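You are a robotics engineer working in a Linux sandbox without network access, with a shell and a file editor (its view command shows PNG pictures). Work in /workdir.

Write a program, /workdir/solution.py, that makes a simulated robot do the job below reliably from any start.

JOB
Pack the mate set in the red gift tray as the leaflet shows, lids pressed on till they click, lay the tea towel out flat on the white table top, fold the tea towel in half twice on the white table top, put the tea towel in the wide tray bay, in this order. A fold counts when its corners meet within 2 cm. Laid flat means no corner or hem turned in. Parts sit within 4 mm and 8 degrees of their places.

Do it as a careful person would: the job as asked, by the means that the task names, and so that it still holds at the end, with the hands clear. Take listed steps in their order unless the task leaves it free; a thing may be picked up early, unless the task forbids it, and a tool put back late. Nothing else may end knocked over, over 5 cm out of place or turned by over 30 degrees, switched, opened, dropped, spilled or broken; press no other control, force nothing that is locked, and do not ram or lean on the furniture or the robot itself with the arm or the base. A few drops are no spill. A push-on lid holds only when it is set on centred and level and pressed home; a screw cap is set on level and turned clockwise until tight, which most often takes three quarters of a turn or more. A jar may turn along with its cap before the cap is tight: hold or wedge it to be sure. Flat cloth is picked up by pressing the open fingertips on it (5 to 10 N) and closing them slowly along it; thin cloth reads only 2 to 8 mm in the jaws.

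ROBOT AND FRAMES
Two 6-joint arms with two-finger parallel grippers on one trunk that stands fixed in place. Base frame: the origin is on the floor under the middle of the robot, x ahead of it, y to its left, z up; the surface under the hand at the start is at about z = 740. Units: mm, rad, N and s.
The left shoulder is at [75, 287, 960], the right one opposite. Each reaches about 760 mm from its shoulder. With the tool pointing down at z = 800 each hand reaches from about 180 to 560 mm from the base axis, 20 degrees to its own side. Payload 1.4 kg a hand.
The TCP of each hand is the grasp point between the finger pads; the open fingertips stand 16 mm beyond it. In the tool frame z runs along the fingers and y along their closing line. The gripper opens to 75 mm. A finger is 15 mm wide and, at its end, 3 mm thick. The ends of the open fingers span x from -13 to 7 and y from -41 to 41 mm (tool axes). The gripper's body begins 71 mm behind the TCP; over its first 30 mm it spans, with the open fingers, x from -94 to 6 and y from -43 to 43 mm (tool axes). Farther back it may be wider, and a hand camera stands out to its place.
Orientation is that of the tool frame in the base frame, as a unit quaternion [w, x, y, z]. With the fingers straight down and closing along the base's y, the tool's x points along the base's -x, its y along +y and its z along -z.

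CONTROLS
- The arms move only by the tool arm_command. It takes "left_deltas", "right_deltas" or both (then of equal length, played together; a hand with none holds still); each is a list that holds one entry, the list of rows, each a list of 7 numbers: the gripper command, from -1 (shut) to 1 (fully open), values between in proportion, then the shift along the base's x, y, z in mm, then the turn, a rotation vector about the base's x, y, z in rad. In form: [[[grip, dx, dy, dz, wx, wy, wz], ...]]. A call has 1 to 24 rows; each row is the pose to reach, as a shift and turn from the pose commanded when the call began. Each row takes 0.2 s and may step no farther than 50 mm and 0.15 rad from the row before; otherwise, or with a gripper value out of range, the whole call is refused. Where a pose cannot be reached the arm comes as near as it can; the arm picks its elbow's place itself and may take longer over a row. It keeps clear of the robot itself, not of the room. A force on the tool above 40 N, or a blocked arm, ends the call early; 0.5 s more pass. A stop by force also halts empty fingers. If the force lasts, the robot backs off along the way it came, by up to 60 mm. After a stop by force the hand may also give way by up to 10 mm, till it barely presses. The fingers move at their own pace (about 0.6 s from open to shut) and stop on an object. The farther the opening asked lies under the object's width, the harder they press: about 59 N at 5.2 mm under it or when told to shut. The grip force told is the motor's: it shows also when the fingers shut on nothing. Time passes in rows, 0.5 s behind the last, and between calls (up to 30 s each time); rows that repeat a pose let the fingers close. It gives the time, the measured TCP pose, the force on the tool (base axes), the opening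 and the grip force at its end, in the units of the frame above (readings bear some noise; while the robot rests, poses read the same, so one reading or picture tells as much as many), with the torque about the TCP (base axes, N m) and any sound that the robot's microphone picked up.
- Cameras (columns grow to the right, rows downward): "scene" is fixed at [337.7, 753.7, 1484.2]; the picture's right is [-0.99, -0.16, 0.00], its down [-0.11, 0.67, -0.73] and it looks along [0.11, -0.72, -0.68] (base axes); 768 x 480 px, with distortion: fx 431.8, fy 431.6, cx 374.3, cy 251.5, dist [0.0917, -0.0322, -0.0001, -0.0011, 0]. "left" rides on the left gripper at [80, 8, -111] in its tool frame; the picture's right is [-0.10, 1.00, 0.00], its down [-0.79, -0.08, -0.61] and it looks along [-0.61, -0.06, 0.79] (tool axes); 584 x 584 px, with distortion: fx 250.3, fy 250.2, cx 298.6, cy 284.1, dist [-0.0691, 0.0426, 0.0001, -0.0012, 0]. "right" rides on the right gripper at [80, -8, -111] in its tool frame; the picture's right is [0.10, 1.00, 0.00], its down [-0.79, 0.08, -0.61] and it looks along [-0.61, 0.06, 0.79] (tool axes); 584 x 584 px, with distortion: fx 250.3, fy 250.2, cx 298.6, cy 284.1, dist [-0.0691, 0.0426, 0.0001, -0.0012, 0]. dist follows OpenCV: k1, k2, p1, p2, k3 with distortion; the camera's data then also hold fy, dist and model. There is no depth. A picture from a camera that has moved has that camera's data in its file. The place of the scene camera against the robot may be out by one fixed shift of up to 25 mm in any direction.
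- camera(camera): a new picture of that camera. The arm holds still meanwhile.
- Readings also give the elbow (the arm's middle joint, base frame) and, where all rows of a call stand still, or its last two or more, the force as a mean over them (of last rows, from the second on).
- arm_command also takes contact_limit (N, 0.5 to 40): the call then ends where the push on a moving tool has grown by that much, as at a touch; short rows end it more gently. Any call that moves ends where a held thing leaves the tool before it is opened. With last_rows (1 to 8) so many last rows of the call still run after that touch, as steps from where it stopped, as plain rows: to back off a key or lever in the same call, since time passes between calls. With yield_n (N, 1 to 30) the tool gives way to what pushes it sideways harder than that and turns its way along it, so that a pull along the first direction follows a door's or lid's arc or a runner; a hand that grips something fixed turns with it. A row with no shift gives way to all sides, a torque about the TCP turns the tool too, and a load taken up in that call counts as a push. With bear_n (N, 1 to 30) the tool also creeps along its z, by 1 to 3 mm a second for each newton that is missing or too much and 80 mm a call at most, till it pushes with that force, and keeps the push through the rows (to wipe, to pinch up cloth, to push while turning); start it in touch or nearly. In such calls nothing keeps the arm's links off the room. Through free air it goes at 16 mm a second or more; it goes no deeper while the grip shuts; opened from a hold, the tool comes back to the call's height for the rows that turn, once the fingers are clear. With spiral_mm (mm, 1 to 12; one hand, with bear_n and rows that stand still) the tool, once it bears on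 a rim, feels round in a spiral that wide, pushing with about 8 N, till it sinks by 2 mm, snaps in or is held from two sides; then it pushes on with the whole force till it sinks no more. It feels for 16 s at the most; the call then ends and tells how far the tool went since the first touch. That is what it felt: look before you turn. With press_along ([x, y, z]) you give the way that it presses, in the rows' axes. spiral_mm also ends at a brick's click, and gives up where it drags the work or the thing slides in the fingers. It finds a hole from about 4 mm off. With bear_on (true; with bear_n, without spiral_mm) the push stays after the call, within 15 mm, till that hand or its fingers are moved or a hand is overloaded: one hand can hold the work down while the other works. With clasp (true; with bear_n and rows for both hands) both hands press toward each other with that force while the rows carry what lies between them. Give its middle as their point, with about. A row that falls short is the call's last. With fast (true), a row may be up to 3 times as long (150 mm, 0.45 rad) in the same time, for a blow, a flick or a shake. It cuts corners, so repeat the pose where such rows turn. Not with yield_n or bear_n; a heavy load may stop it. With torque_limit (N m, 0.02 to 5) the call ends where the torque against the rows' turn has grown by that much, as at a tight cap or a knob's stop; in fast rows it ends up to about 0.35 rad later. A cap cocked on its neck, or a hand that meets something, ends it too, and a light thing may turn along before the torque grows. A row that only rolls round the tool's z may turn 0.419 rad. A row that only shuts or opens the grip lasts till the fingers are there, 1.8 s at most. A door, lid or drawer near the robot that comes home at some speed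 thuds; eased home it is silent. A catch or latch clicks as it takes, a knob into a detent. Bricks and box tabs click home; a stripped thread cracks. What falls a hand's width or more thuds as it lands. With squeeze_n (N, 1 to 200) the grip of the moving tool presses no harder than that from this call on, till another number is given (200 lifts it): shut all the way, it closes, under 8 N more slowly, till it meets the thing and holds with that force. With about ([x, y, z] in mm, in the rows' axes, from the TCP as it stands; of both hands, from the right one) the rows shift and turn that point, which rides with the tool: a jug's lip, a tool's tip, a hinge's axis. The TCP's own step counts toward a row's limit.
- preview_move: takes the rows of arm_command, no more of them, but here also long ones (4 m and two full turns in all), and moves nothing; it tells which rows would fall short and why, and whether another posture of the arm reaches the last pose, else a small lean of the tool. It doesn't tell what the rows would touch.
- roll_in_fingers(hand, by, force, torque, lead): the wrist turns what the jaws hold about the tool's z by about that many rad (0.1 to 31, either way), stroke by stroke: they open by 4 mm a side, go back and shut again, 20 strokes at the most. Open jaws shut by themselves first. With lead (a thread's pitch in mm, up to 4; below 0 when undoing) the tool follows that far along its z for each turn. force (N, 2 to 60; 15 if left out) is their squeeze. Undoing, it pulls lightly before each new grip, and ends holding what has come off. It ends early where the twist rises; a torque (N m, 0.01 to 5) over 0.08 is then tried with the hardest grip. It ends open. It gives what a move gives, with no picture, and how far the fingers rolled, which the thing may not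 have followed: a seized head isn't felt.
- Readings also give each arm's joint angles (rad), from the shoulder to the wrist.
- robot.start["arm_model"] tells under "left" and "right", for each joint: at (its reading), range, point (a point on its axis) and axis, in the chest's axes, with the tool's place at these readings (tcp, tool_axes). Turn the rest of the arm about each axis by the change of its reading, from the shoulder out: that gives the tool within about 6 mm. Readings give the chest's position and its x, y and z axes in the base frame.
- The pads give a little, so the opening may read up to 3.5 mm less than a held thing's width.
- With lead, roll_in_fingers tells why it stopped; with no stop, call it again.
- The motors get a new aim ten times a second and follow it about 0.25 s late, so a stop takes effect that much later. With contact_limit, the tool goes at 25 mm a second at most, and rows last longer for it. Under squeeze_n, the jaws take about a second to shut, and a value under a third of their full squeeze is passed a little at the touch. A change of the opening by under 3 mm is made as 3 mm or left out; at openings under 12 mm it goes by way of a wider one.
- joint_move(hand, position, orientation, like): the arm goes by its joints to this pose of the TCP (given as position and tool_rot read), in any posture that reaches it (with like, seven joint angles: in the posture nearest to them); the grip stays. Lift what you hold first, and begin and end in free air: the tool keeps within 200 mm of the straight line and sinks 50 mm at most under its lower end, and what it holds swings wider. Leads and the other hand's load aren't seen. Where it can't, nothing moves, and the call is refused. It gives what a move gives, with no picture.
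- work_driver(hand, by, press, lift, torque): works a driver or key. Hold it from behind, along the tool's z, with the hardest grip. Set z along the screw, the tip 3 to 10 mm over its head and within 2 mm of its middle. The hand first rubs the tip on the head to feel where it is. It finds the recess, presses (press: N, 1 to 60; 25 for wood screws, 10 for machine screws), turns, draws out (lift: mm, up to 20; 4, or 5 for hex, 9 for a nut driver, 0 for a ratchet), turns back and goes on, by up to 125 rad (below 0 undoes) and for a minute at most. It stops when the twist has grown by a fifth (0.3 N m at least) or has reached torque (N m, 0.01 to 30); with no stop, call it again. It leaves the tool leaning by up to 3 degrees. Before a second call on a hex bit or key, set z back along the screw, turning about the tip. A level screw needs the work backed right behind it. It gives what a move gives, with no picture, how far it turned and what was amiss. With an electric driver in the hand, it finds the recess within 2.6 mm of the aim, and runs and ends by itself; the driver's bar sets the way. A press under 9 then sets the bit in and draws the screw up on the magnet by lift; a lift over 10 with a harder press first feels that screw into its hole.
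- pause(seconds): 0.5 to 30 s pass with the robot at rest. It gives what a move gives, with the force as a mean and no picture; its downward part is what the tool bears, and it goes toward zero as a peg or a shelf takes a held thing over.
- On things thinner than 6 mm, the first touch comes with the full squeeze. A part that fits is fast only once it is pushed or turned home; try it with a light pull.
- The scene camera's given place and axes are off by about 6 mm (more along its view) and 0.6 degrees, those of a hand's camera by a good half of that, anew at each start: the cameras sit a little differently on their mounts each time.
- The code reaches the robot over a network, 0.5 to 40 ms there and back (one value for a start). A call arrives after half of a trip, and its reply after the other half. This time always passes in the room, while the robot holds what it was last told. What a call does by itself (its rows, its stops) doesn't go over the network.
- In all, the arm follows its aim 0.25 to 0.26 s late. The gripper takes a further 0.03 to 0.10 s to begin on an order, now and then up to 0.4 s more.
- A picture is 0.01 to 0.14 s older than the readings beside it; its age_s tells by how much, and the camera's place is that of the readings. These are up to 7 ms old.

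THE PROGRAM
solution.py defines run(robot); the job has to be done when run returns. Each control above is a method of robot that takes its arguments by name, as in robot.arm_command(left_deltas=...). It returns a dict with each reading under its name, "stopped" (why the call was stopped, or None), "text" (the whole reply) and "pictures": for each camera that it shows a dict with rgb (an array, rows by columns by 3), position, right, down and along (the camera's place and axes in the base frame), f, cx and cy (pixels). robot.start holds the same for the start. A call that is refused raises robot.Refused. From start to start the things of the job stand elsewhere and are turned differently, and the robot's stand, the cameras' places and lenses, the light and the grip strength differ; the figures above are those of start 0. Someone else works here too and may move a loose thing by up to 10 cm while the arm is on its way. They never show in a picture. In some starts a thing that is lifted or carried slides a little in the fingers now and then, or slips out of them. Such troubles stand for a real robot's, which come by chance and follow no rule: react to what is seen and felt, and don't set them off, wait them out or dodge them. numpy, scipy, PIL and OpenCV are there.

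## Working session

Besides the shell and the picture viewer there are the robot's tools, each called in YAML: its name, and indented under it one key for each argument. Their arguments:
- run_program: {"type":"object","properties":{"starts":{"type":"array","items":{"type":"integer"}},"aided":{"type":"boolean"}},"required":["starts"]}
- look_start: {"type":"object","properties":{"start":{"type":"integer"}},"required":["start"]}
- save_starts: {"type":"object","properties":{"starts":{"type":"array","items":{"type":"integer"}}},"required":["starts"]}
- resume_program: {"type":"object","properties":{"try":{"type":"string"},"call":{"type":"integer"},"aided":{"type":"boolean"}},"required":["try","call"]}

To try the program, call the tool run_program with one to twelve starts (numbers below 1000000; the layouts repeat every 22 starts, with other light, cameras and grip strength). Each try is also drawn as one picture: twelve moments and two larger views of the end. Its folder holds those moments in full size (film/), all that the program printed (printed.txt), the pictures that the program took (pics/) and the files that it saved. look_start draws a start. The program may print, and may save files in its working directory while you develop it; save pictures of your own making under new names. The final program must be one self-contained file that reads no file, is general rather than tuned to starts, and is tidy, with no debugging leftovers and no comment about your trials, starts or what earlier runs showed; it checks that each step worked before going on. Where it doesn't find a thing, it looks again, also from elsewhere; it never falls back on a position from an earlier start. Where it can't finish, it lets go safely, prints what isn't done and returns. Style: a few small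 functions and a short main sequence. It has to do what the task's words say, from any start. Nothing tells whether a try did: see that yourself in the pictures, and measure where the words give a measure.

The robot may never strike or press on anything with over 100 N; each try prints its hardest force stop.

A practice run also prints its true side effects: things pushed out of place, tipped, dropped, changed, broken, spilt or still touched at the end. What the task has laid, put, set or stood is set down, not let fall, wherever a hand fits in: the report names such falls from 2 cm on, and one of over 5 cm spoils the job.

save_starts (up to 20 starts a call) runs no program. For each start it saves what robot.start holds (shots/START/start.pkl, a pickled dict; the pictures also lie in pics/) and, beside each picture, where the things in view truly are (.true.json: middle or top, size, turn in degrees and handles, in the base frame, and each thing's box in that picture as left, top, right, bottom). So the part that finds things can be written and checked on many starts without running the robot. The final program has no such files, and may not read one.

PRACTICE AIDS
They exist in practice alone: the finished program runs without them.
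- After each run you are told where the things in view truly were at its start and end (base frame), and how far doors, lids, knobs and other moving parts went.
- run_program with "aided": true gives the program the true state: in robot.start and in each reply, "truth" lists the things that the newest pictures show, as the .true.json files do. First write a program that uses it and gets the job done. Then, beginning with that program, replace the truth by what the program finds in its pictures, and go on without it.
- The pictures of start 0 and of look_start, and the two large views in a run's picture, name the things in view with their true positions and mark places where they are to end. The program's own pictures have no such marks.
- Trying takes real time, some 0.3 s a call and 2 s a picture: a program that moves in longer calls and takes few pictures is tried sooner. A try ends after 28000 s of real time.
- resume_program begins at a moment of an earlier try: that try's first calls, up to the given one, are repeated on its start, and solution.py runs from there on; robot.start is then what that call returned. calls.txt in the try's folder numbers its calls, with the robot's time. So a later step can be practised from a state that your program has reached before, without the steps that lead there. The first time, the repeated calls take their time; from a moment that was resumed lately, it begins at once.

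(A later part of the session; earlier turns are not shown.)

```bash
cd /workdir; cat src/core.py src/vision.py
```

```text
"""Packs the mate set in the gift tray, then spreads, folds and packs the tea towel."""
from itertools import product

import cv2
import numpy as np
from scipy.cluster.hierarchy import fclusterdata
from scipy.interpolate import CubicSpline
from scipy.ndimage import map_coordinates
from scipy.optimize import least_squares
from scipy.spatial.distance import cdist, pdist
from scipy.spatial.transform import Rotation

TABLE = 740.0
UP = np.array([0.0, 0.0, 1.0])
DOWN = np.diag([-1.0, 1.0, -1.0])


class Trouble(Exception):
    """A step could not be done."""


# ---------------------------------------------------------------- geometry

def turn(rotvec):
    return cv2.Rodrigues(np.asarray(rotvec, float))[0]


def turn_vector(matrix):
    return Rotation.from_matrix(matrix).as_rotvec()


def about(axis, angle):
    return turn(np.eye(3)[axis] * angle)


def unit(v):
    v = np.asarray(v, float)
    return v / (np.linalg.norm(v, axis=-1, keepdims=True) + 1e-9)


def length(v):
    return np.linalg.norm(v, axis=-1)


def at(point, z):
    return np.array([point[0], point[1], z], float)


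def heading(v):
    return np.degrees(np.arctan2(v[1], v[0]))


def toward(degrees):
    return np.array([np.cos(np.radians(degrees)), np.sin(np.radians(degrees)), 0.0])


def wrap(degrees, period=360):
    return (degrees + period / 2) % period - period / 2


def placed(pose, points):
    """Points of a thing's own frame, for the thing at this pose. A pose is a point and a frame."""
    return pose[0] + np.asarray(points, float) @ pose[1].T


def joined(first, second):
    return placed(first, second[0]), first[1] @ second[1]


def undone(pose):
    return -pose[0] @ pose[1], pose[1].T


def camera_pose(picture):
    left, _, right = np.linalg.svd(np.transpose([picture["right"], picture["down"], picture["along"]]))
    return np.array(picture["position"], float), left @ right


def facing(yaw, tilt=0.0):
    """Fingers down, camera looking toward `yaw`, fingertips swung forward by `tilt` degrees."""
    return about(2, np.radians(yaw)) @ about(1, -np.radians(tilt)) @ DOWN


# ---------------------------------------------------------------- arms

JOINT_LOW = np.array([-2.4, -1.35, 0.62, -1.45, -1.4, -1.96])
JOINT_HIGH = np.array([2.4, 1.95, 2.75, 1.45, 1.4, 1.96])
STIFFNESS = np.array([50.0, 75, 80, 10, 5, 5]) * 1000  # N mm per rad
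LEANS = sorted(product(range(-48, 100, 3), range(-30, 31, 10), range(-90, 91, 15)), key=lambda angles: np.abs(angles) @ [1, 1.4, 2.5])
HAND_BALLS = np.array([(x, side * y, z, radius) for side in (1, -1) for x, y, z, radius in (
    (4, 35, 12, 4), (-4, 35, 12, 4), (2, 37, -3, 4), (-14, 37, -3, 4), (0, 40, -22, 7), (-26, 40, -22, 7),
    (-4, 46, -42, 10), (-38, 46, -42, 10), (-10, 30, -84, 17), (-45, 30, -84, 17), (-80, 30, -84, 17),
    (-20, 50, -115, 25), (-70, 50, -115, 25), (80, 14, -120, 28), (35, 0, -125, 25), (60, 0, -70, 6), (42, 0, -35, 6))])


def forward(q):
    """Pose of the TCP, from the foot of the arm, at the joint angles q."""
    frame = about(2, q[0])
    point = frame @ [20, 0, 0]
    for angle, link in ((q[1], [0, 0, 264]), (q[2] - np.pi / 2, [245, 0, 60]), (q[3] - np.pi / 2, [0, 0, -74])):
        frame = frame @ about(1, angle)
        point = point + frame @ link
    frame = frame @ about(0, q[4]) @ about(2, -q[5])
    return point + frame @ [-44, 0, -166], frame @ DOWN


def inverse(point, frame):
    """Joint angles for a pose of the TCP; beyond its reach the arm is taken as stretched."""
    wrist = point - frame @ [44, 0, 166]
    swing = np.arctan2(wrist[1], wrist[0])
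    local = about(2, -swing) @ frame
    pitch = np.arctan2(local[0, 2], -local[2, 2])
    out = np.hypot(wrist[0], wrist[1]) - 20 - 74 * np.sin(pitch)
    up = wrist[2] + 74 * np.cos(pitch)
    upper, fore = 264, np.hypot(245, 60)
    bend = np.arccos(np.clip((out ** 2 + up ** 2 - upper ** 2 - fore ** 2) / (2 * upper * fore), -1, 1))
    shoulder = np.arctan2(out, up) - np.arctan2(fore * np.sin(bend), upper + fore * np.cos(bend))
    elbow = bend + np.arctan2(60, 245)
    return np.array([swing, shoulder, elbow, np.pi - pitch - shoulder - elbow,
                     np.arcsin(np.clip(local[1, 2], -1, 1)), np.arctan2(local[1, 0], local[1, 1])])


def friction(q):
    """How far each joint stays behind its command."""
    return np.radians([0.22, max(0.52, 0.0018 * (length(forward(q)[0][:2]) - 40)), 0.48, 0.43, 0.33, 0.33])


def give(q):
    """How far each joint gives way to a push of 1 N from below."""
    return np.array([forward(q + step)[0][2] - forward(q)[0][2] for step in np.eye(6) * 0.001]) * 1000 / STIFFNESS


def off_base(pose):
    """How far the hand stays from the robot's base plate, which overhangs the table."""
    x, y, z = placed(pose, HAND_BALLS[:, :3]).T
    return (length(np.maximum(np.c_[x - 163, np.abs(y) - 475, np.abs(z - 877) - 42], 0)) - HAND_BALLS[:, 3]).min()


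class Arm:
    """One arm. Its poses are true ones: the readings, corrected by what its camera has seen."""

    def __init__(self, robot, name):
        self.robot, self.name = robot, name
        self.side = 1 if name == "left" else -1
        self.foot = np.array([60.0, 300.0 * self.side, 960.0])
        self.errors = np.zeros(12)  # joint offsets, shift of the foot, turn of the camera
        self.lens_shift = np.zeros(3)
        self.white = np.full(3, 190.0)
        self.lag = self.lead = self.strain = np.zeros(6)
        self.read(robot.start)
        self.gap = self.opening
        self.mount = joined(undone(self.pose()), camera_pose(robot.start["pictures"][name]))

    def read(self, reply):
        w, x, y, z = reply[self.name + "_tool_rot"]
        self.q = inverse(reply[self.name + "_position"] - self.foot, Rotation.from_quat([x, y, z, w]).as_matrix())
        self.opening, self.grip = reply[self.name + "_opening"], reply[self.name + "_grasp_force"]
        self.force = np.array(reply[self.name + "_wrist_force"], float)

    def pose(self, q=None, errors=None):
        errors = self.errors if errors is None else errors
        point, frame = forward((self.q if q is None else q) + errors[:6])
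        return point + self.foot + errors[6:9], frame

    def eye(self, q=None, errors=None):
        """The true pose of the hand's camera."""
        errors = self.errors if errors is None else errors
        return joined(self.pose(q, errors), (self.mount[0] + self.lens_shift, self.mount[1] @ turn(errors[9:])))

    @property
    def point(self):
        return self.pose()[0]

    @property
    def frame(self):
        return self.pose()[1]

    def joints(self, point, frame):
        return inverse(point - self.foot - self.errors[6:9], frame) - self.errors[:6]

    def reaches(self, point, frame, margin=0.0):
        q = self.joints(point, frame)
        return bool(np.all(q > JOINT_LOW + margin) and np.all(q < JOINT_HIGH - margin))

    def bearing(self, point):
        return heading(np.asarray(point)[:2] - self.foot[:2])

    def leaned(self, point, frame):
        """The frame, swung outward, sideways or round just far enough for the arm to reach the point."""
        axes = np.radians([toward(self.bearing(point) - 90), toward(self.bearing(point))])
        for least, (*lean, spin) in product((0, -15), LEANS):
            swung = turn(lean @ axes) @ about(2, np.radians(spin)) @ frame
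            if self.reaches(point, swung) and off_base((point, swung)) > least:
                return swung
        raise Trouble(f"the {self.name} hand cannot reach {np.round(point)}")

    def commands(self, poses, pushes):
        """Joint angles to command for these true poses and downward pushes, each joint led by its friction."""
        q, lag, result = self.q + self.strain, self.lag - self.strain, []
        for pose, push in zip(poses, pushes):
            goal = self.joints(*pose)
            self.strain = -push * give(goal) if push else np.zeros(6)
            lag = np.clip(lag + 8 * (goal + self.strain - q), -friction(goal), friction(goal))
            q = goal + self.strain
            result.append(q + lag)
        self.lead = lag
        return result

    def follow(self, reply, command, touching):
        """Takes in a reply and keeps track of how far the command leads each joint."""
        self.read(reply)
        self.lag, band = command - self.q, friction(self.q)
        if reply["stopped"] or not touching:
            self.lag = np.where(np.abs(self.lead) > 0.95 * band, self.lead, np.clip(self.lag, -band, band))
            self.strain = np.zeros(6)


def between(start, end, share):
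    """The pose that lies this share of the way from one pose to another."""
    return (start[0] + (end[0] - start[0]) * share,
            turn(turn_vector(end[1] @ start[1].T) * share) @ start[1])


def in_rows(paths, step):
    """Cuts paths of equally many poses into rows that are no longer than `step`."""
    here = {arm: arm.pose() for arm in paths}
    rows = {arm: [] for arm in paths}
    for index in range(len(next(iter(paths.values())))):
        count = max(max(length(path[index][0] - here[arm][0]) / step,
                        length(turn_vector(path[index][1] @ here[arm][1].T)) / 0.1) for arm, path in paths.items())
        count = max(1, int(np.ceil(count)))
        for arm, path in paths.items():
            for k in range(1, count + 1):
                point, frame = between(here[arm], path[index], k / count)
                rows[arm].append((point, frame if arm.reaches(point, frame, -0.05) else arm.leaned(point, frame)))
            here[arm] = path[index]
    return rows


def play(rows, gaps=None, pushes=None, **options):
    """Sends rows of true poses, optionally with finger gaps and downward pushes, in as many calls as it takes."""
    count = len(next(iter(rows.values())))
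    touching, pushes = pushes is not None, np.zeros(count) + (0 if pushes is None else pushes)
    for first in range(0, count, 24):
        deltas, last = {}, {}
        for arm, poses in rows.items():
            origin = previous = forward(arm.q + arm.lag)
            deltas[arm.name + "_deltas"] = [lines := []]
            for k, command in enumerate(arm.commands(poses[first:first + 24], pushes[first:])):
                pose = forward(command)
                size = max(length(pose[0] - previous[0]) / 49, length(turn_vector(pose[1] @ previous[1].T)) / 0.145)
                previous = pose = between(previous, pose, 1 / max(size / (3 if options.get("fast") else 1), 1))
                arm.gap = gaps[arm][first + k] if gaps and arm in gaps else arm.gap
                lines.append([float(v) for v in (np.clip(arm.gap / 37.5 - 1, -1, 1), *(pose[0] - origin[0]),
                                                 *turn_vector(pose[1] @ origin[1].T))])
            last[arm] = inverse(*previous)
        reply = arm.robot.arm_command(**deltas, **options)
        for arm in rows:
            arm.follow(reply, last[arm], touching)
        note(reply, rows, first, options)  #D
        if reply["stopped"]:
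            break
    return reply


def travel(paths, step=35.0, within=8.0, **options):
    """Moves one or both hands along their paths, and makes up for a miss at the end."""
    for _ in range(4):
        reply = play({arm: rows + rows[-1:] for arm, rows in in_rows(paths, step).items()}, **options)
        paths = {arm: path[-1:] for arm, path in paths.items()}
        if reply["stopped"] or all(length(arm.point - path[0][0]) < within for arm, path in paths.items()):
            break
    return reply


def move(arm, point, frame=None, **options):
    return travel({arm: [(np.asarray(point, float), arm.frame if frame is None else frame)]}, **options)


def fingers(gaps, rows=3, **options):
    """Takes the fingers of one or both hands to these gaps while the hands hold still."""
    return play({arm: [arm.pose()] * (rows + 1) for arm in gaps},
                {arm: [*np.linspace(arm.gap, gap, rows + 1)[1:], gap] for arm, gap in gaps.items()}, **options)


def ease(*arms):
    """Takes the push off hands that press on something."""
    return play({arm: [arm.pose()] * 4 for arm in arms}, pushes=0)


# ---------------------------------------------------------------- pictures

FINGER_INSIDE = np.array([[-6.0, 0, 15.7], [-31, 0, -19.3]])
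FINGER_OUTSIDE = np.array([[6.0, 3.4, 11.9], [6, 7.4, -10.6], [6, 17.8, -35.2]])


def finger_edges(side, opening):
    """The inner and the outer edge of a finger as the camera sees them, in the tool's frame."""
    return [(edge + [0, opening / 2, 0]) * [1, side, 1] for edge in (FINGER_INSIDE, FINGER_OUTSIDE)]


class View:
    """A picture of a hand's camera. The table is about 1 in `rgb`; r, g and b are the logarithms."""

    def __init__(self, arm):
        reply = arm.robot.camera(camera=arm.name)
        picture = reply["pictures"][arm.name]
        point, frame = joined(camera_pose(picture), undone(arm.mount))
        arm.q = inverse(point - arm.foot, frame)
        keep(reply, arm.name, arm)  #D
        self.arm, self.q, self.eye, self.hand = arm, arm.q, arm.eye(), arm.pose()
        self.lens = np.array([[picture["f"], 0, picture["cx"]], [0, picture["fy"], picture["cy"]], [0, 0, 1]])
        self.distortion = np.array(picture["dist"], float)
        self.rgb = cv2.GaussianBlur(np.array(picture["rgb"], np.float32), (0, 0), 0.8) / np.float32(arm.white)
        self.r, self.g, self.b = np.moveaxis(np.log(self.rgb + 0.02), 2, 0)
        self.free = self.beside_hand()

    def beside_hand(self):
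        """Mask of the pixels that the hand does not cover."""
        covered = np.zeros(self.r.shape, np.uint8)
        for side in (1, -1):
            inside, outside = finger_edges(side, self.arm.opening)
            root = [outside[-1] + (outside[-1] - outside[-2]) * 1.2, inside[-1] + [0, 0, -20]]
            shape = self.project(placed(self.hand, np.vstack([inside[::-1], outside, root])))
            cv2.fillPoly(covered, [np.int32(shape)], 1)
        covered = cv2.dilate(covered, np.ones((7, 7)))
        covered[366:, 90:500] = covered[430:] = 1
        return np.pad(1 - covered[3:-3, 3:-3], 3)

    def project(self, points):
        local = placed(undone(self.eye), points)
        flat = local[..., :2] / np.maximum(local[..., 2:], 1.0)
        square = np.minimum((flat ** 2).sum(-1, keepdims=True), 4)
        k1, k2, p1, p2, _ = self.distortion
        bent = flat * (1 + k1 * square + k2 * square ** 2 + 2 * (flat @ [[p2], [p1]])) + square * [p2, p1]
        return bent * self.lens.diagonal()[:2] + self.lens[:2, 2]

    def ground(self, pixels, z=TABLE):
        """The points at height z that these pixels show."""
        flat = cv2.undistortPoints(np.array(pixels, float).reshape(-1, 1, 2), self.lens, self.distortion)[:, 0]
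        rays = np.c_[flat, np.ones(len(flat))] @ self.eye[1].T
        return self.eye[0] + rays * (z - self.eye[0][2]) / np.minimum(rays[:, 2:], -0.05)

    def tint(self, weights):
        return weights[0] * self.r + weights[1] * self.g + weights[2] * self.b

    def hide(self, points):
        """Leaves out the part of the picture that the hull of these points covers."""
        ahead = points[placed(undone(self.eye), points)[:, 2] > 15]
        if len(ahead):
            cv2.fillConvexPoly(self.free, cv2.convexHull(np.int32(self.project(ahead))), 0)

    def shows(self, points):
        return sample(self.free, self.project(points), 0) > 0


def sample(layer, pixels, order=1):
    return map_coordinates(layer, [pixels[..., 1], pixels[..., 0]], order=order)


def ramp(value, low, high):
    return np.clip((value - low) / (high - low), 0, 1)


def line(start, end, count):
    return np.linspace(start, end, count, dtype=float)


def circle(centre, radius, start=0, end=350, count=36):
    angles = np.radians(np.linspace(start, end, count))
    return centre + radius * np.c_[np.cos(angles), np.sin(angles), 0 * angles]


def find_edge(view, points, layer, reach):
    """Looks across a curve for the step at which the layer rises toward the curve's left."""
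    pixels = view.project(points)
    normals = unit(np.gradient(pixels, axis=0)[:, ::-1] * [1, -1])
    offsets = np.arange(-reach - 1.5, reach + 1.51, 0.5)
    across = pixels[:, None] + normals[:, None] * offsets[:, None]
    values, free = sample(layer, across), sample(view.free, across, 0)
    colours = np.dstack([sample(view.rgb[..., channel], across) for channel in range(3)])
    rise = (values[:, 4:] - values[:, :-4]) * free[:, 4:] * free[:, :-4]
    change = length(colours[:, 4:] - colours[:, :-4])
    near = np.abs(np.arange(rise.shape[1]) - rise.argmax(1)[:, None]) <= 2
    best, each = (change * near)[:, 1:-1].argmax(1) + 1, np.arange(len(points))
    before, peak, after = (change[each, best + k] for k in (-1, 0, 1))
    offset = offsets[best + 2] + np.clip((after - before) / (4 * (2 * peak - before - after) + 1e-9), -0.25, 0.25)
    good = (rise[each, best] > 0.1) & (free[each, best - 1] * free[each, best + 5] > 0) & view.shows(points)
    return pixels + normals * offset[:, None], normals * good[:, None]


def fit(views, outline, guess, spread, reaches=(8, 4, 2)):
    """Moves a thing's pose until its outline lies on the edges in the pictures.

    `outline(view, eye)` gives curves in the thing's own frame, each with the layer to look in.
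    `spread` tells how far the pose may be from the guess: three shifts in mm and three turns in degrees.
    Returns the pose and the share of the outline that was found."""
    def pose_for(x):
        return joined(guess, ((x * spread)[:3], turn(np.radians(x * spread)[3:])))

    def misses(x):
        pose = pose_for(x)
        return np.concatenate([((view.project(placed(pose, points)) - pixels) * normals).sum(1)
                               for view, points, pixels, normals in found] + [2 * x])

    x = np.zeros(6)
    for reach in reaches:
        pose, found = pose_for(x), []
        for view in views:
            curves = outline(view, placed(undone(pose), view.eye[0]))
            edges = [(points, *find_edge(view, placed(pose, points), layer, reach)) for points, layer in curves]
            found.append((view, *map(np.vstack, zip(*edges))))
        x = least_squares(misses, x, loss="soft_l1", f_scale=max(0.4, reach / 8), max_nfev=12).x
    hit = np.concatenate([normals.any(1) for *_, normals in found]) & (np.abs(misses(x)[:-6]) < 1.2)
    shown = sum(view.shows(placed(pose, points)).sum() for view, points, *_ in found)
    FITS.append((found, hit))  #D
    return pose_for(x), hit.sum() / max(shown, min(len(hit) * 0.6, 100))


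def largest_patch(mask):
    count, labels, stats, _ = cv2.connectedComponentsWithStats(np.uint8(mask), connectivity=4)
    return labels == 1 + stats[1:, 4].argmax() if count > 1 else labels > 0


def pixels_of(mask):
    return np.argwhere(mask)[:, ::-1]
```

```bash
cd /workdir; cat src/towel.py src/hands.py
```

```text
# ---------------------------------------------------------------- seeing the towel

TOWEL = np.array([460.0, 345.0])
CLOTH = TABLE + 2
GREEN = (-1, 2, -1)
STRIPES = (18.6, 34.6), (46.0, 53.0)
DOTS = np.array([(x, y, 0) for x in np.linspace(101.5, 358.5, 5) for y in np.linspace(48, 297, 4)])
DOT_RADII = np.array([8.2, 15.8, 0])


def greens(view):
    mask = (view.tint(GREEN) > 0.42) & (view.g - view.r > -0.03) & (view.g - view.b > 0.12) & (view.g > -1.9)
    return cv2.medianBlur(np.uint8(mask), 3) & view.free


def green_points(view):
    """Points of the towel's stripes and dots, as they lie on the table."""
    pixels = pixels_of(greens(view))
    points = view.ground(pixels, CLOTH) if len(pixels) else np.zeros((0, 3))
    points = points[(np.abs(points[:, :2] - [390, 100]) < [270, 560]).all(1)]
    if len(points) < 30:
        return points[:0]
    points = points[::1 + len(points) // 1000]
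    groups = fclusterdata(points, 85, "distance")
    return points[groups == np.bincount(groups).argmax()]


def stripe_end(view, near, outward, reach):
    """The outer end of the largest piece of stripe near a point, and the direction along it from there; or None."""
    mask = greens(view)
    pixels = pixels_of(mask)
    if len(pixels):
        mask[tuple(pixels[length(view.ground(pixels, CLOTH) - near) > reach].T[::-1])] = 0
    pixels = pixels_of(largest_patch(mask))
    if len(pixels) < 200:
        return None
    points = view.ground(pixels, CLOTH + 8)
    apart = length(points - points[(points @ outward).argmax()])
    last, piece = points[apart < 24], points[apart < 60]
    inward = np.linalg.eigh(np.cov(piece.T))[1][:, 2]
    inward *= np.sign(inward @ (piece.mean(0) - last.mean(0)) + 1e-9)
    return last.mean(0) + inward * np.percentile((last - last.mean(0)) @ inward, 3), inward


def corner_outline(view, eye):
    """A corner's own x runs along the long edge and its y along the short one."""
    curves = [DOTS[0] + circle(0, 1, 0, 340, 16) * DOT_RADII]
    for low, high in STRIPES:
        curves += [line([low, 95, 0], [low, 32, 0], 9), line([high, 32, 0], [high, 95, 0], 9)]
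    layer = view.tint(GREEN)
    return [(points if eye[2] > 0 else points[::-1], layer) for points in curves]


def dots_in(view, height=CLOTH):
    """The middle of each dot in the picture, with the heading of its short axis."""
    count, labels = cv2.connectedComponents(greens(view))
    for label in range(1, count):
        points = view.ground(pixels_of(labels == label), height)
        if len(points) > 15:
            sizes, axes = np.linalg.eigh(np.cov(points[:, :2].T))
            if np.all(np.abs(2 * np.sqrt(np.abs(sizes)) - DOT_RADII[:2]) < [4, 6]):
                yield points.mean(0), heading(axes[:, 0])


def by_dots(view, pose, spot, height=CLOTH):
    """A corner's pose, corrected so that the dots near this spot of the towel lie where they are seen; or None."""
    seen = np.array([middle for middle, _ in dots_in(view, height)]).reshape(-1, 3)
    seen = seen[(cdist(seen, placed(pose, DOTS)).min(1) < 28) & (length(seen - placed(pose, spot)) < 165)]
    if len(seen) < 2:
        return None
    expected = placed(pose, DOTS[cdist(seen, placed(pose, DOTS)).argmin(1)])
    first, second = (points - points.mean(0) for points in (expected, seen))
    swing = about(2, np.arctan2(np.cross(first, second)[:, 2].sum(), (first * second).sum()))
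    say('dots', len(seen), seen.mean(0) - expected.mean(0), length(first @ swing.T - second).max().round(1))  #D
    return seen.mean(0) + swing @ (pose[0] - expected.mean(0)), swing @ pose[1]


def corners_in(view, stacked=False):
    """The poses of the corners that lie open. In a stack, stripes of a lower layer may show beyond a corner."""
    green, found = greens(view), []
    stripe = line([26.6, 35, 0], [26.6, 90, 0], 8)
    beyond = np.array([[x, -y - 24 * stacked, 0] for x in range(6, 47, 5) for y in (8, 15)])

    def covered(pose, points, mask=green):
        return sample(mask, view.project(placed(pose, points)), 0).mean()

    for (middle, yaw), swing, flip in product(dots_in(view), (0, 180), (0, np.pi)):
        frame = about(2, np.radians(yaw + swing)) @ about(0, flip)
        guess = middle - frame @ DOTS[0], frame
        if covered(guess, stripe) > 0.3 and covered(guess, beyond) < 0.5:
            scale = 250 / length(guess[0] - view.eye[0])
            pose, share = fit([view], corner_outline, guess, [6, 6, 4, 3, 3, 5], (round(9 * scale), round(1 + 3 * scale), 2))
            SCORE.append((pose[0], round(share, 2), covered(pose, stripe), round(covered(pose, beyond, view.free - green), 2)))  #D
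            if share > 0.68 and covered(pose, stripe) > 0.7 and covered(pose, beyond, view.free - green) > 0.9:
                frame = about(2, np.radians(heading(pose[1][:, 0]))) @ about(0, np.pi * (pose[1][2, 2] < 0))
                found.append((view.ground(view.project(pose[0]), CLOTH + 3 * stacked)[0], frame))
    return found


def hem_shows(view, corner):
    """Tells whether the wide stripe runs right up to where this corner's hem should be."""
    x, y, _ = placed(undone(corner), view.ground(pixels_of(greens(view)), CLOTH)).T
    stripe = y[(np.abs(x - 27) < 14) & (np.abs(y - 20) < 45)]
    say('hem', corner[0][:2], len(stripe) and np.percentile(stripe, 3).round(1))  #D
    return len(stripe) > 20 and np.percentile(stripe, 3) < 15


def corner_near(corners, point, reach):
    """The corner nearest to a point, or None if there is none within reach."""
    apart = [length((pose[0] - point)[:2]) for pose in corners]
    return corners[np.argmin(apart)] if corners and min(apart) < reach else None


def table_edge(view, near, reach):
    """The y of the table's left edge abreast of a point, looked for within reach of it."""
    steps, best = np.arange(-reach, reach + 1.0), []
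    x, y = np.meshgrid(np.arange(-150, 151, 5.0), steps, indexing="ij")
    for slope in np.linspace(-0.04, 0.04, 9):
        pixels = view.project(at(near, TABLE) + np.dstack([x, y + slope * x, 0 * x]))
        light, free = sample(view.g + view.b, pixels), sample(view.free, pixels, 0)
        fall = (np.clip(light[:, :-6] - light[:, 6:], -0.3, 0.6) * free[:, :-6] * free[:, 6:]).sum(0)
        fall = np.convolve(fall, [1, 2, 3, 2, 1], "same")
        best.append((fall.max(), near[1] + steps[fall.argmax() + 3]))
    return max(best)[1]


def patches(view, height):
    """The green patches of a picture, largest first, as points at this height."""
    count, labels, stats, _ = cv2.connectedComponentsWithStats(greens(view), connectivity=4)
    return [view.ground(pixels_of(labels == label), height) for label in 1 + np.argsort(-stats[1:, 4]) if stats[label, 4] > 15]


def end_near(view, guess, height=CLOTH + 6):
    """An end of the folded towel, as its wide stripe shows it: the middle of its hem, with x pointing inward. Or None."""
    for points in patches(view, height):
        along = np.linalg.eigh(np.cov(points.T))[1][:, 2]
        inward = np.cross(along, UP) * np.sign(np.cross(along, UP) @ guess[1][:, 0])
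        low, high = np.percentile((points - points.mean(0)) @ along, [0.3, 99.7])
        hem = at(points.mean(0) + along * (low + high) / 2 - inward * np.mean(STRIPES[0]), CLOTH)
        if high - low > 110 and length(hem - guess[0]) < 90 and inward @ guess[1][:, 0] > 0.8:
            say('RESULT end', hem, round(heading(inward)), 'width', round(high - low), 'prior', guess[0][:2], round(heading(guess[1][:, 0])))  #D
            return hem, about(2, np.radians(heading(inward)))
    say('RESULT end None')  #D
    return None


def lower_hem(view, tip, side):
    """The x of the lower layer's hem, whose stripe shows on the outer side of the fingertips; or None."""
    points = view.ground(pixels_of(greens(view)), CLOTH) - tip
    points = points[(np.abs(points[:, 0] - 30) < 90) & (np.abs(points[:, 1] * side - 24) < 26)]
    return tip[0] + np.percentile(points[:, 0], 99) if len(points) > 40 else None


# ---------------------------------------------------------------- handling cloth

def tip_at(point, frame):
    """The hand's pose with its fingertips at this point."""
    return point - frame @ [7 * np.clip(-12 * frame[2, 0], -1, 1), 0, 16], frame


def tips(arm):
    return 2 * arm.point - tip_at(arm.point, arm.frame)[0]


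def yaw_of(frame):
    return wrap(heading(frame[:, 1]) - 90)


def pinch_pose(arm, point, yaw, leeway=10):
    """The point, or else the nearest that can be reached, with a steep frame near this yaw that has level fingertips."""
    best = np.clip((point[0] - 480) / 4, 0, 16) * np.cos(np.radians(yaw))
    options = sorted(product(range(-leeway, leeway + 1, 10), range(-36, 61, 4)), key=lambda pair: abs(pair[0]) + abs(pair[1] - best))
    for shift in range(0, 80, 8):
        spot = np.maximum(point + shift * unit(at([390, point[1]], point[2]) - point), [205, -1000, 0])
        for swing, tilt in options:
            poses = [tip_at(at(spot, TABLE + z), facing(yaw + swing, tilt)) for z in (0, 60)]
            if all(arm.reaches(*pose, 0.04) and off_base(pose) > 0 for pose in poses):
                return spot, poses[0][1]
    raise Trouble(f"the {arm.name} hand cannot reach the towel")


def sweep(paths, frames, step=30.0, within=12.0):
    """Takes the fingertips along these points; the hands lean away from the given frames only as reach demands."""
    def pose(arm, point):
        return tip_at(point, arm.leaned(tip_at(point, frames[arm])[0], frames[arm]))

    return travel({arm: [pose(arm, np.maximum(point, [195, -1000, 0])) for point in points] for arm, points in paths.items()}, step, within)


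def towel_view(bench, arm, pose):
    """A picture from this pose of the open hand, without the packed half of the tray."""
    arm.gap = 75
    move(arm, pose[0], arm.leaned(*pose), step=45, within=25)
    view = View(arm)
    view.hide(placed(bench.tray, [(x, y, z) for x in (-150, 150) for y in (-212, -40) for z in (0, 100)]))
    hide_board(view)  #D
    return view


def look_down(bench, arm, point, frame, height=165):
    """A close picture of a place on the table, from a hand that stands much as it will when it grips there."""
    return towel_view(bench, arm, (at(point, CLOTH) - frame @ [35, 0, height], frame))


def hover(spots, heights):
    return {arm: [tip_at(at(point, TABLE + z), frame) for z in heights] for arm, (point, frame) in spots.items()}


def close_on(spots, push=7, inward=None):
    """Closes the fingertips along the cloth that they press on, and lifts a little. The inward finger, if told, stays."""
    def rows(way):
        return {arm: [tip_at(at(point + (inward[arm] * shut / 2 if inward else 0), floor[arm] + z), frame) for shut, z in way]
                for arm, (point, frame) in spots.items()}

    floor, start = {arm: tips(arm)[2] for arm in spots}, max(arm.gap for arm in spots)
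    if V.get('film'): TAG[0], was = 'T pressed', TAG[0]; [View(arm) for arm in spots]; TAG[0] = was  #D
    say('floor', [round(float(z - TABLE), 1) for z in floor.values()])  #D
    for _ in range(8):
        gap = min(max(arm.opening for arm in spots) - 4, start)
        gaps = np.r_[np.linspace(gap, 0, 3 + int(gap / 5)), 0, 0, 0, 0]
        if not play(rows([(start - gap, 0) for gap in gaps]), {arm: np.where(gaps > 12, gaps, 0) for arm in spots}, push)["stopped"]:
            break
    play(rows([(start, z) for z in (0, 0, 6, 12, 12)]), pushes=[3, 0, 0, 0, 0])
    say('held', [(arm.opening, arm.grip) for arm in spots])  #D
    return has_cloth(*spots)


def pinch(spots, gap, push=7, above=80, inward=None):
    """Comes down on these spots, each a point and a frame, with the fingers this far open, and pinches the cloth."""
    for arm in spots:
        arm.gap = gap
    travel(hover(spots, [above, 25]), 40, 4)
    play(hover(spots, [16, 8, 3, 2, 2, 2]), pushes=[0, 0, 0, 2, 4, 5])
    return close_on(spots, push, inward)


def pinch_corners(corners, gap=42):
    """Pinches corners. The fingers come from within and open there, so that they first lay over what stands up."""
    def rows(way):
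        return {arm: [tip_at(at(point + corners[arm][1] @ [x, y, 0], TABLE + z), frame) for x, y, z in way]
                for arm, (point, frame) in spots.items()}

    spots = {arm: pinch_pose(arm, placed(pose, CORNER_GRIP), heading(-pose[1][:, 0] * arm.side) - 90, 90) for arm, pose in corners.items()}
    for arm in spots:
        arm.gap = 13
        say('take_end', arm.name, True, spots[arm][0], 0, round(yaw_of(spots[arm][1])), gap)  #D
    travel(rows([(22, 55, 75), (22, 52, 20)]), 40, 5)
    way = [(21, 38, 16), (20, 24, 14), (18, 10, 13), (16, 0, 12), (11, 0, 12), (5, 0, 12), *[(0, 0, z) for z in (12, 12, 7, 3, 2, 2, 2)]]
    gaps = [13] * 4 + [22, 32] + [gap] * 7
    play(rows(way), {arm: gaps for arm in spots}, [0] * 10 + [2, 4, 5])
    return close_on(spots)


def has_cloth(*arms):
    return all(arm.gap < 9 and 0.7 < arm.opening < 22 and arm.grip > 1.5 for arm in arms)


def raise_hands(arms):
    """Draws the hands up from the table, round the robot's base plate."""
    sweep({arm: [np.maximum(tips(arm) + z * UP, [x, -1000, 0]) for x, z in ((215, 35), (262, 70), (280, 130))] for arm in arms},
          {arm: arm.frame for arm in arms}, 25, 40)


def release(arms, gap=50):
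    """Opens the fingers just over the table and draws them up out of the cloth."""
    frames = {arm: facing(yaw_of(arm.frame)) for arm in arms}
    if any(tips(arm)[2] > TABLE + 45 for arm in arms):
        sweep({arm: [at(tips(arm), TABLE + 20)] for arm in arms}, frames)
    fingers({arm: max(gap, arm.gap) for arm in arms})
    raise_hands(arms)


def park(arm):
    move(arm, np.array([330, 500 * arm.side, 990.0]), facing(15 * arm.side, 5), step=45, within=50)


def overview(bench):
    """The open corners, those with a turned hem, and the green points of the towel, from four pictures of the left hand."""
    park(bench.right)
    seen, green = [], []
    for x, y in ((280, 400), (390, 400), (370, 110), (270, 90)):
        view = towel_view(bench, bench.left, (np.array([x, bench.right_edge + y, 1020]), facing(0, 6)))
        seen += [(length(pose[0] - view.eye[0]), pose, hem_shows(view, pose)) for pose in corners_in(view)]
        green.append(green_points(view))
    corners, turned = [], []
    for _, pose, is_open in sorted(seen, key=lambda entry: entry[0]):
        if not corner_near(corners + turned, pose[0], 30):
            (corners if is_open else turned).append(pose)
    say('corners', [c[0][:2].round() for c in corners])  #D
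    say('turned', [c[0][:2].round() for c in turned])  #D
    return corners, turned, np.vstack(green)


# ---------------------------------------------------------------- laying the towel out

CORNER_GRIP = np.array([29.0, 12.0, 0.0])
NEAR_EDGE = 208.0


def flat_corners(corners):
    """Near right, near left, far right and far left corner, if the towel lies flat in front of the robot; else None."""
    for first in corners:
        places = placed(first, [[0, 0, 0], [TOWEL[0], 0, 0], [0, TOWEL[1], 0], [*TOWEL, 0]])
        four = [corner_near(corners, place, 70) for place in places]
        if first[1][1, 0] > 0.95 and first[1][0, 1] > 0 and all(four):
            misses = pdist([pose[0][:2] for pose in four]) - pdist(places)
            say('flat misses', misses)  #D
            if np.abs(misses).max() < 20:
                return four
    return None


def extremes(points):
    return points[list(np.unravel_index(cdist(points, points).argmax(), (len(points),) * 2))]


def take_corner(bench, arm, end, outward):
    """Pinches the corner, or else the end of the stripe, at one end of a long edge. Returns the yaw for holding it, or None."""
    for attempt in range(3):
        view = look_down(bench, arm, end - 25 * outward, pinch_pose(arm, end - 15 * outward, 0, 90)[1], 140)
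        corner = corner_near(corners_in(view), end, 60)
        if not corner or corner[1][:, 0] @ outward > -0.2 or not hem_shows(view, corner):
            break
        if pinch_corners({arm: joined(corner, (np.array([2, 5, 0]) * attempt, np.eye(3)))}, 44 + 5 * attempt):
            return wrap(yaw_of(arm.frame) - heading(-corner[1][:, 0] * arm.side) + 90)
        release([arm])
    return take_stripe(bench, arm, end, unit(outward * [2.5, 1, 0]), 0, reach=90)


def find_stripe_end(bench, arm, near, outward, yaw, reach):
    """The end of a stripe, at its height as two pictures tell it, and the direction along it; or None."""
    rays, heights = [], CLOTH + np.arange(0, 50, 2.0)[:, None]
    for _ in range(4):
        view = look_down(bench, arm, near + 15 * outward + 60 * len(rays) * np.cross(outward, UP), facing(yaw), 140)
        if not (found := stripe_end(view, near, outward, reach)):
            return None
        if length((found[0] - near)[:2]) < 40:
            rays.append(view.ground(view.project(found[0]), heights))
        near = found[0]
        if len(rays) == 2:
            near = rays[0][length(rays[0] - rays[1]).argmin()]
            break
    say('stripe_end', near, found[1], len(rays))  #D
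    return near, found[1]


def take_stripe(bench, arm, near, outward, yaw, inset=13, gap=42, push=7, reach=200):
    """Pinches the hem at the end of a stripe. Returns the yaw for holding it, or None."""
    for attempt in range(4):
        if found := find_stripe_end(bench, arm, near, outward, yaw, reach):
            near, inward = found
            aligned = heading(inward * (-1 if outward[0] > 0.5 else 1))
            point = near + (inset + 6 * attempt - 0.3 * (near[2] - CLOTH)) * inward + 4 * (gap < 45) * toward(aligned - 90 * arm.side)
            spot = pinch_pose(arm, at(np.maximum(point, [0, bench.tray_edge + 40, 0]), CLOTH), aligned, 90)
            say('take_end', arm.name, False, spot[0], 0, round(yaw_of(spot[1])), gap)  #D
            if pinch({arm: spot}, gap, push, above=110):
                return float(np.clip(wrap(yaw_of(arm.frame) - aligned), -60, 60))
            release([arm])
    return None


def trailing_end(bench, arm, point, outward):
    """The green point that lies farthest out in a direction, as seen from above a place; or None."""
    TAG[0] = 'T drag'  #D
    green = green_points(look_down(bench, arm, point, facing(0), 220))
    TAG[0] = 'T end'  #D
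    green = green[green[:, 1] > bench.tray_edge + 10]
    return green[(green @ outward).argmax()] if len(green) else None


def take_heap(bench, green):
    """Draws a heap open by the end of its top stripe and takes the two corners that this lays bare. Returns the yaws for holding it."""
    left, right = bench.left, bench.right
    near, y = min(extremes(green), key=lambda end: end[0]), bench.right_edge + 45
    frames = {left: facing(0), right: facing(10, 10)}
    if take_stripe(bench, right, green.mean(0) + [20, -80, 0], toward(-80), 70, 30, 48, 10) is None:
        return {right: None}
    start = tips(right)
    sweep({right: [start + [0, -20, 25], at(start + [10, -70, 0], TABLE + 150), [380, near[1] - 190, TABLE + 230],
                   [390, near[1] - 270, TABLE + 150], [390, near[1] - 320, TABLE + 70]]}, frames)
    end = trailing_end(bench, left, near + [30, -60, 0], toward(135))
    if end is None or end[1] < max(tips(right)[1] + 230, bench.tray_edge + 60):
        park(left)
        sweep({right: [at(tips(right), TABLE + 260), [340, y + 230, TABLE + 260], [320, y + 90, TABLE + 100], [300, y, TABLE + 20]]}, frames)
        release([right])
        park(right)
        end = trailing_end(bench, left, [290, y + 150, 0], toward(135))
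    if end is None or take_stripe(bench, left, end, toward(190), 0) is None:
        return {right: None}
    raise_hands([left, right])
    if has_cloth(right):
        sweep({right: [[380, y, TABLE + 150], [355, y, TABLE + 60], [345, y, TABLE + 20]],
               left: [[370, y + 330, TABLE + 170], *[[345, y + 350, TABLE + 170]] * 2]}, frames)
        release([right])
    sweep({left: [[335, y + 440, TABLE + 120]]}, frames)
    end = trailing_end(bench, right, [330, y + 50, 0], toward(205))
    return {left: 0, right: None if end is None else take_stripe(bench, right, end, toward(185), 0)}


def edge_ends(green, corners, how):
    """The right and the left end of the near or the far edge, each with its outward direction."""
    outwards = [toward(side * (45 if how == "far" else 135)) for side in (-1, 1)]
    points = np.vstack([green, *(corner[0] for corner in corners)])
    return [(points[(points @ outward).argmax()], outward) for outward in outwards]


def take_edge(bench, ends):
    """Takes the towel by the two ends of an edge. Returns the yaws for holding it."""
    left, right = bench.left, bench.right
    if (yaw := take_corner(bench, right, *ends[0])) is None:
        return {right: None}
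    make_room(right, ends[1][0])
    return {right: yaw, left: take_corner(bench, left, *ends[1])}


def make_room(right, target):
    """Swings the right hand, with its corner, round the place that the left hand is going to."""
    offset = at(tips(right) - target, 0)
    if offset[1] > -250:
        side = np.sign(offset[0])
        goal = target + [side * min(abs(offset[0]), np.sqrt(max(length(offset) ** 2 - 290 ** 2, 0))), -290, 0]
        raise_hands([right])
        sweep({right: [at([np.clip(goal[0], 290, 480), goal[1]], TABLE + 90)]}, {right: right.frame})


def stretch(bench, frames, start):
    """Draws the raised hands apart until the towel is taut. Returns the y of each hand, or None after a slip."""
    left, right = bench.left, bench.right
    span = length(tips(left) - tips(right))
    for wanted in np.arange(max(span - 25, 270), 580, 20):
        sweep({right: [[400, start, 960]], left: [[400, start + wanted, 960]]}, frames, within=40)
        span = tips(left)[1] - tips(right)[1]
        say('stretch', round(wanted), round(span))  #D
        if not has_cloth(left, right):
            return None
        if 9 < wanted - span < 40:
            break
    return {right: start, left: start + span - 6}


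def draw(sides, frames, way, step=25):
    """Takes both hands side by side along a way of (x, height over the table)."""
    sweep({arm: [[x, y, TABLE + z] for x, z in way] for arm, y in sides.items()}, frames, step)


def smooth_out(outward, start=12, end=56):
    """Opens the fingers along the cloth, each hand in its direction: the inner finger stays and the outer one draws the cloth flat."""
    spots = {arm: (tips(arm) - arm.gap / 2 * outward[arm] * (arm.gap > 9), arm.frame) for arm in outward}
    play(hover({arm: (tips(arm), arm.frame) for arm in outward}, (5, 2, 2, 2)), pushes=[0, 1, 2, 2])
    gaps = np.linspace(start, end, 6)
    play({arm: [tip_at(at(point + outward[arm] * gap / 2, tips(arm)[2]), frame) for gap in gaps] for arm, (point, frame) in spots.items()},
         {arm: gaps for arm in outward}, 2)
    ease(*outward)
    return spots


def stroke(spots, outward, start):
    """Comes down with the inner finger on a spot and the fingers this far open, and smooths the cloth outward from there."""
    for arm in spots:
        arm.gap = max(arm.gap, 13)
    travel({arm: [tip_at(at(tips(arm), max(tips(arm)[2], TABLE + 38)), arm.frame)] for arm in spots}, 20, 20)
    for arm in spots:
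        arm.gap = start
    travel(hover({arm: (point + outward[arm] * start / 2, frame) for arm, (point, frame) in spots.items()}, (38, 38, 30)), 25, 3)
    smooth_out(outward, start, 66)


def sideways(arms):
    return {arm: unit(at(arm.frame[:, 1], 0)) * arm.side for arm in arms}

def taut_way(size, drag):
    """The way that lays a hanging cloth down taut: distances still to go, and heights. Its free edge slides by `drag`."""
    return [(size * left + drag * share, max(size * height, 10)) for left, share, height in (
        (1, 1, 1.06), (0.9, 1, 0.99), (0.73, 0.8, 0.9), (0.37, 0.5, 0.6), (0.135, 0.25, 0.3), (0.04, 0.1, 0.13), (0, 0, 0))]


def swing_down(sides, frames, way):
    """Lets the towel hang over the first point of a way and takes it down the rest so quickly that its hem trails as it lands."""
    draw(sides, frames, [(380, 375), (way[0][0], 375), *[way[0]] * 4], 20)
    scene('hang')  #D
    poses = {arm: [tip_at(np.array([x, y, TABLE + z]), frames[arm]) for x, z in way[1:]] for arm, y in sides.items()}
    play({arm: [tip_at(np.array([x, sides[arm], TABLE + z]), arm.leaned(*pose)) for (x, z), pose in zip(way[1:], poses[arm])]
          for arm in sides}, fast=True)


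LANDING = (326, 350), (232, 318), (218, 215), (180, 170), (128, 143), (86, 105), (55, 85), (35, 58), (20, 40), (5, 21), (0, 10)


def lay_out(bench, yaws, how):
    """Lets the towel hang from both hands and lays it down, drawing its near edge near or its far edge far."""
    frames = {arm: facing(yaw, 16 * (how == "far") * np.cos(np.radians(yaw))) for arm, yaw in yaws.items()}
    raise_hands(frames)
    if sides := stretch(bench, frames, bench.right_edge + 45):
        way = [(545 - distance if how == "far" else 218 + distance, height) for distance, height in LANDING]
        swing_down(sides, frames, way[:-2])
        draw(sides, {arm: pinch_pose(arm, at([way[-1][0], sides[arm]], CLOTH), yaw)[1] for arm, yaw in yaws.items()}, way[-2:])
        scene('lay ' + how)  #D
        if sides[bench.left] - sides[bench.right] < TOWEL[0] and all(abs(yaw) < 35 for yaw in yaws.values()):
            smooth_out(sideways(frames))
    release(list(frames))


def close_look(bench, arm, corner):
    """A corner's pose as the hand sees it from close by, or None."""
    yaw = heading(-corner[1][:, 0] * arm.side) - 90
    view = look_down(bench, arm, placed(corner, [25, 20, 0]), pinch_pose(arm, placed(corner, CORNER_GRIP), yaw, 90)[1], 130)
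    return corner_near(corners_in(view), corner[0], 40)


def spread(bench):
    """Lifts and lays the towel until it lies flat. Returns its corners."""
    done = []
    for attempt in range(V['lays'] + 1):
        TAG[0] = 'T overview'  #D
        corners, turned, green = overview(bench)
        if len(green) < 30:
            raise Trouble("the towel is not to be seen")
        say('STATE', attempt, corners_truth(), done)  #D
        if four := flat_corners(corners) or V.get('cheat') and true_four(bench, attempt):
            say('FLAT', attempt, bool(flat_corners(corners)))  #D
            return four
        if attempt == V['lays']: break  #D
        park(bench.left)
        TAG[0] = 'T end'  #D

        def promise(how):
            marks = [2 if corner_near(corners, end, 45) else 0 if corner_near(turned, end, 60) else 1 for end, _ in edge_ends(green, corners, how)]
            return min(marks) - 1.2 * (done[-1:] == [how]) - done[-2:].count(how) / 2

        heap = length(np.subtract(*extremes(green))) < 340
        done.append("near" if heap else max(("far", "near"), key=promise))
        yaws = take_heap(bench, green) if heap else take_edge(bench, edge_ends(green, corners, done[-1]))
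        if None in yaws.values():
            release([bench.right, bench.left])
        else:
            lay_out(bench, yaws, done[-1])
    raise Trouble("the towel does not lie flat")
```

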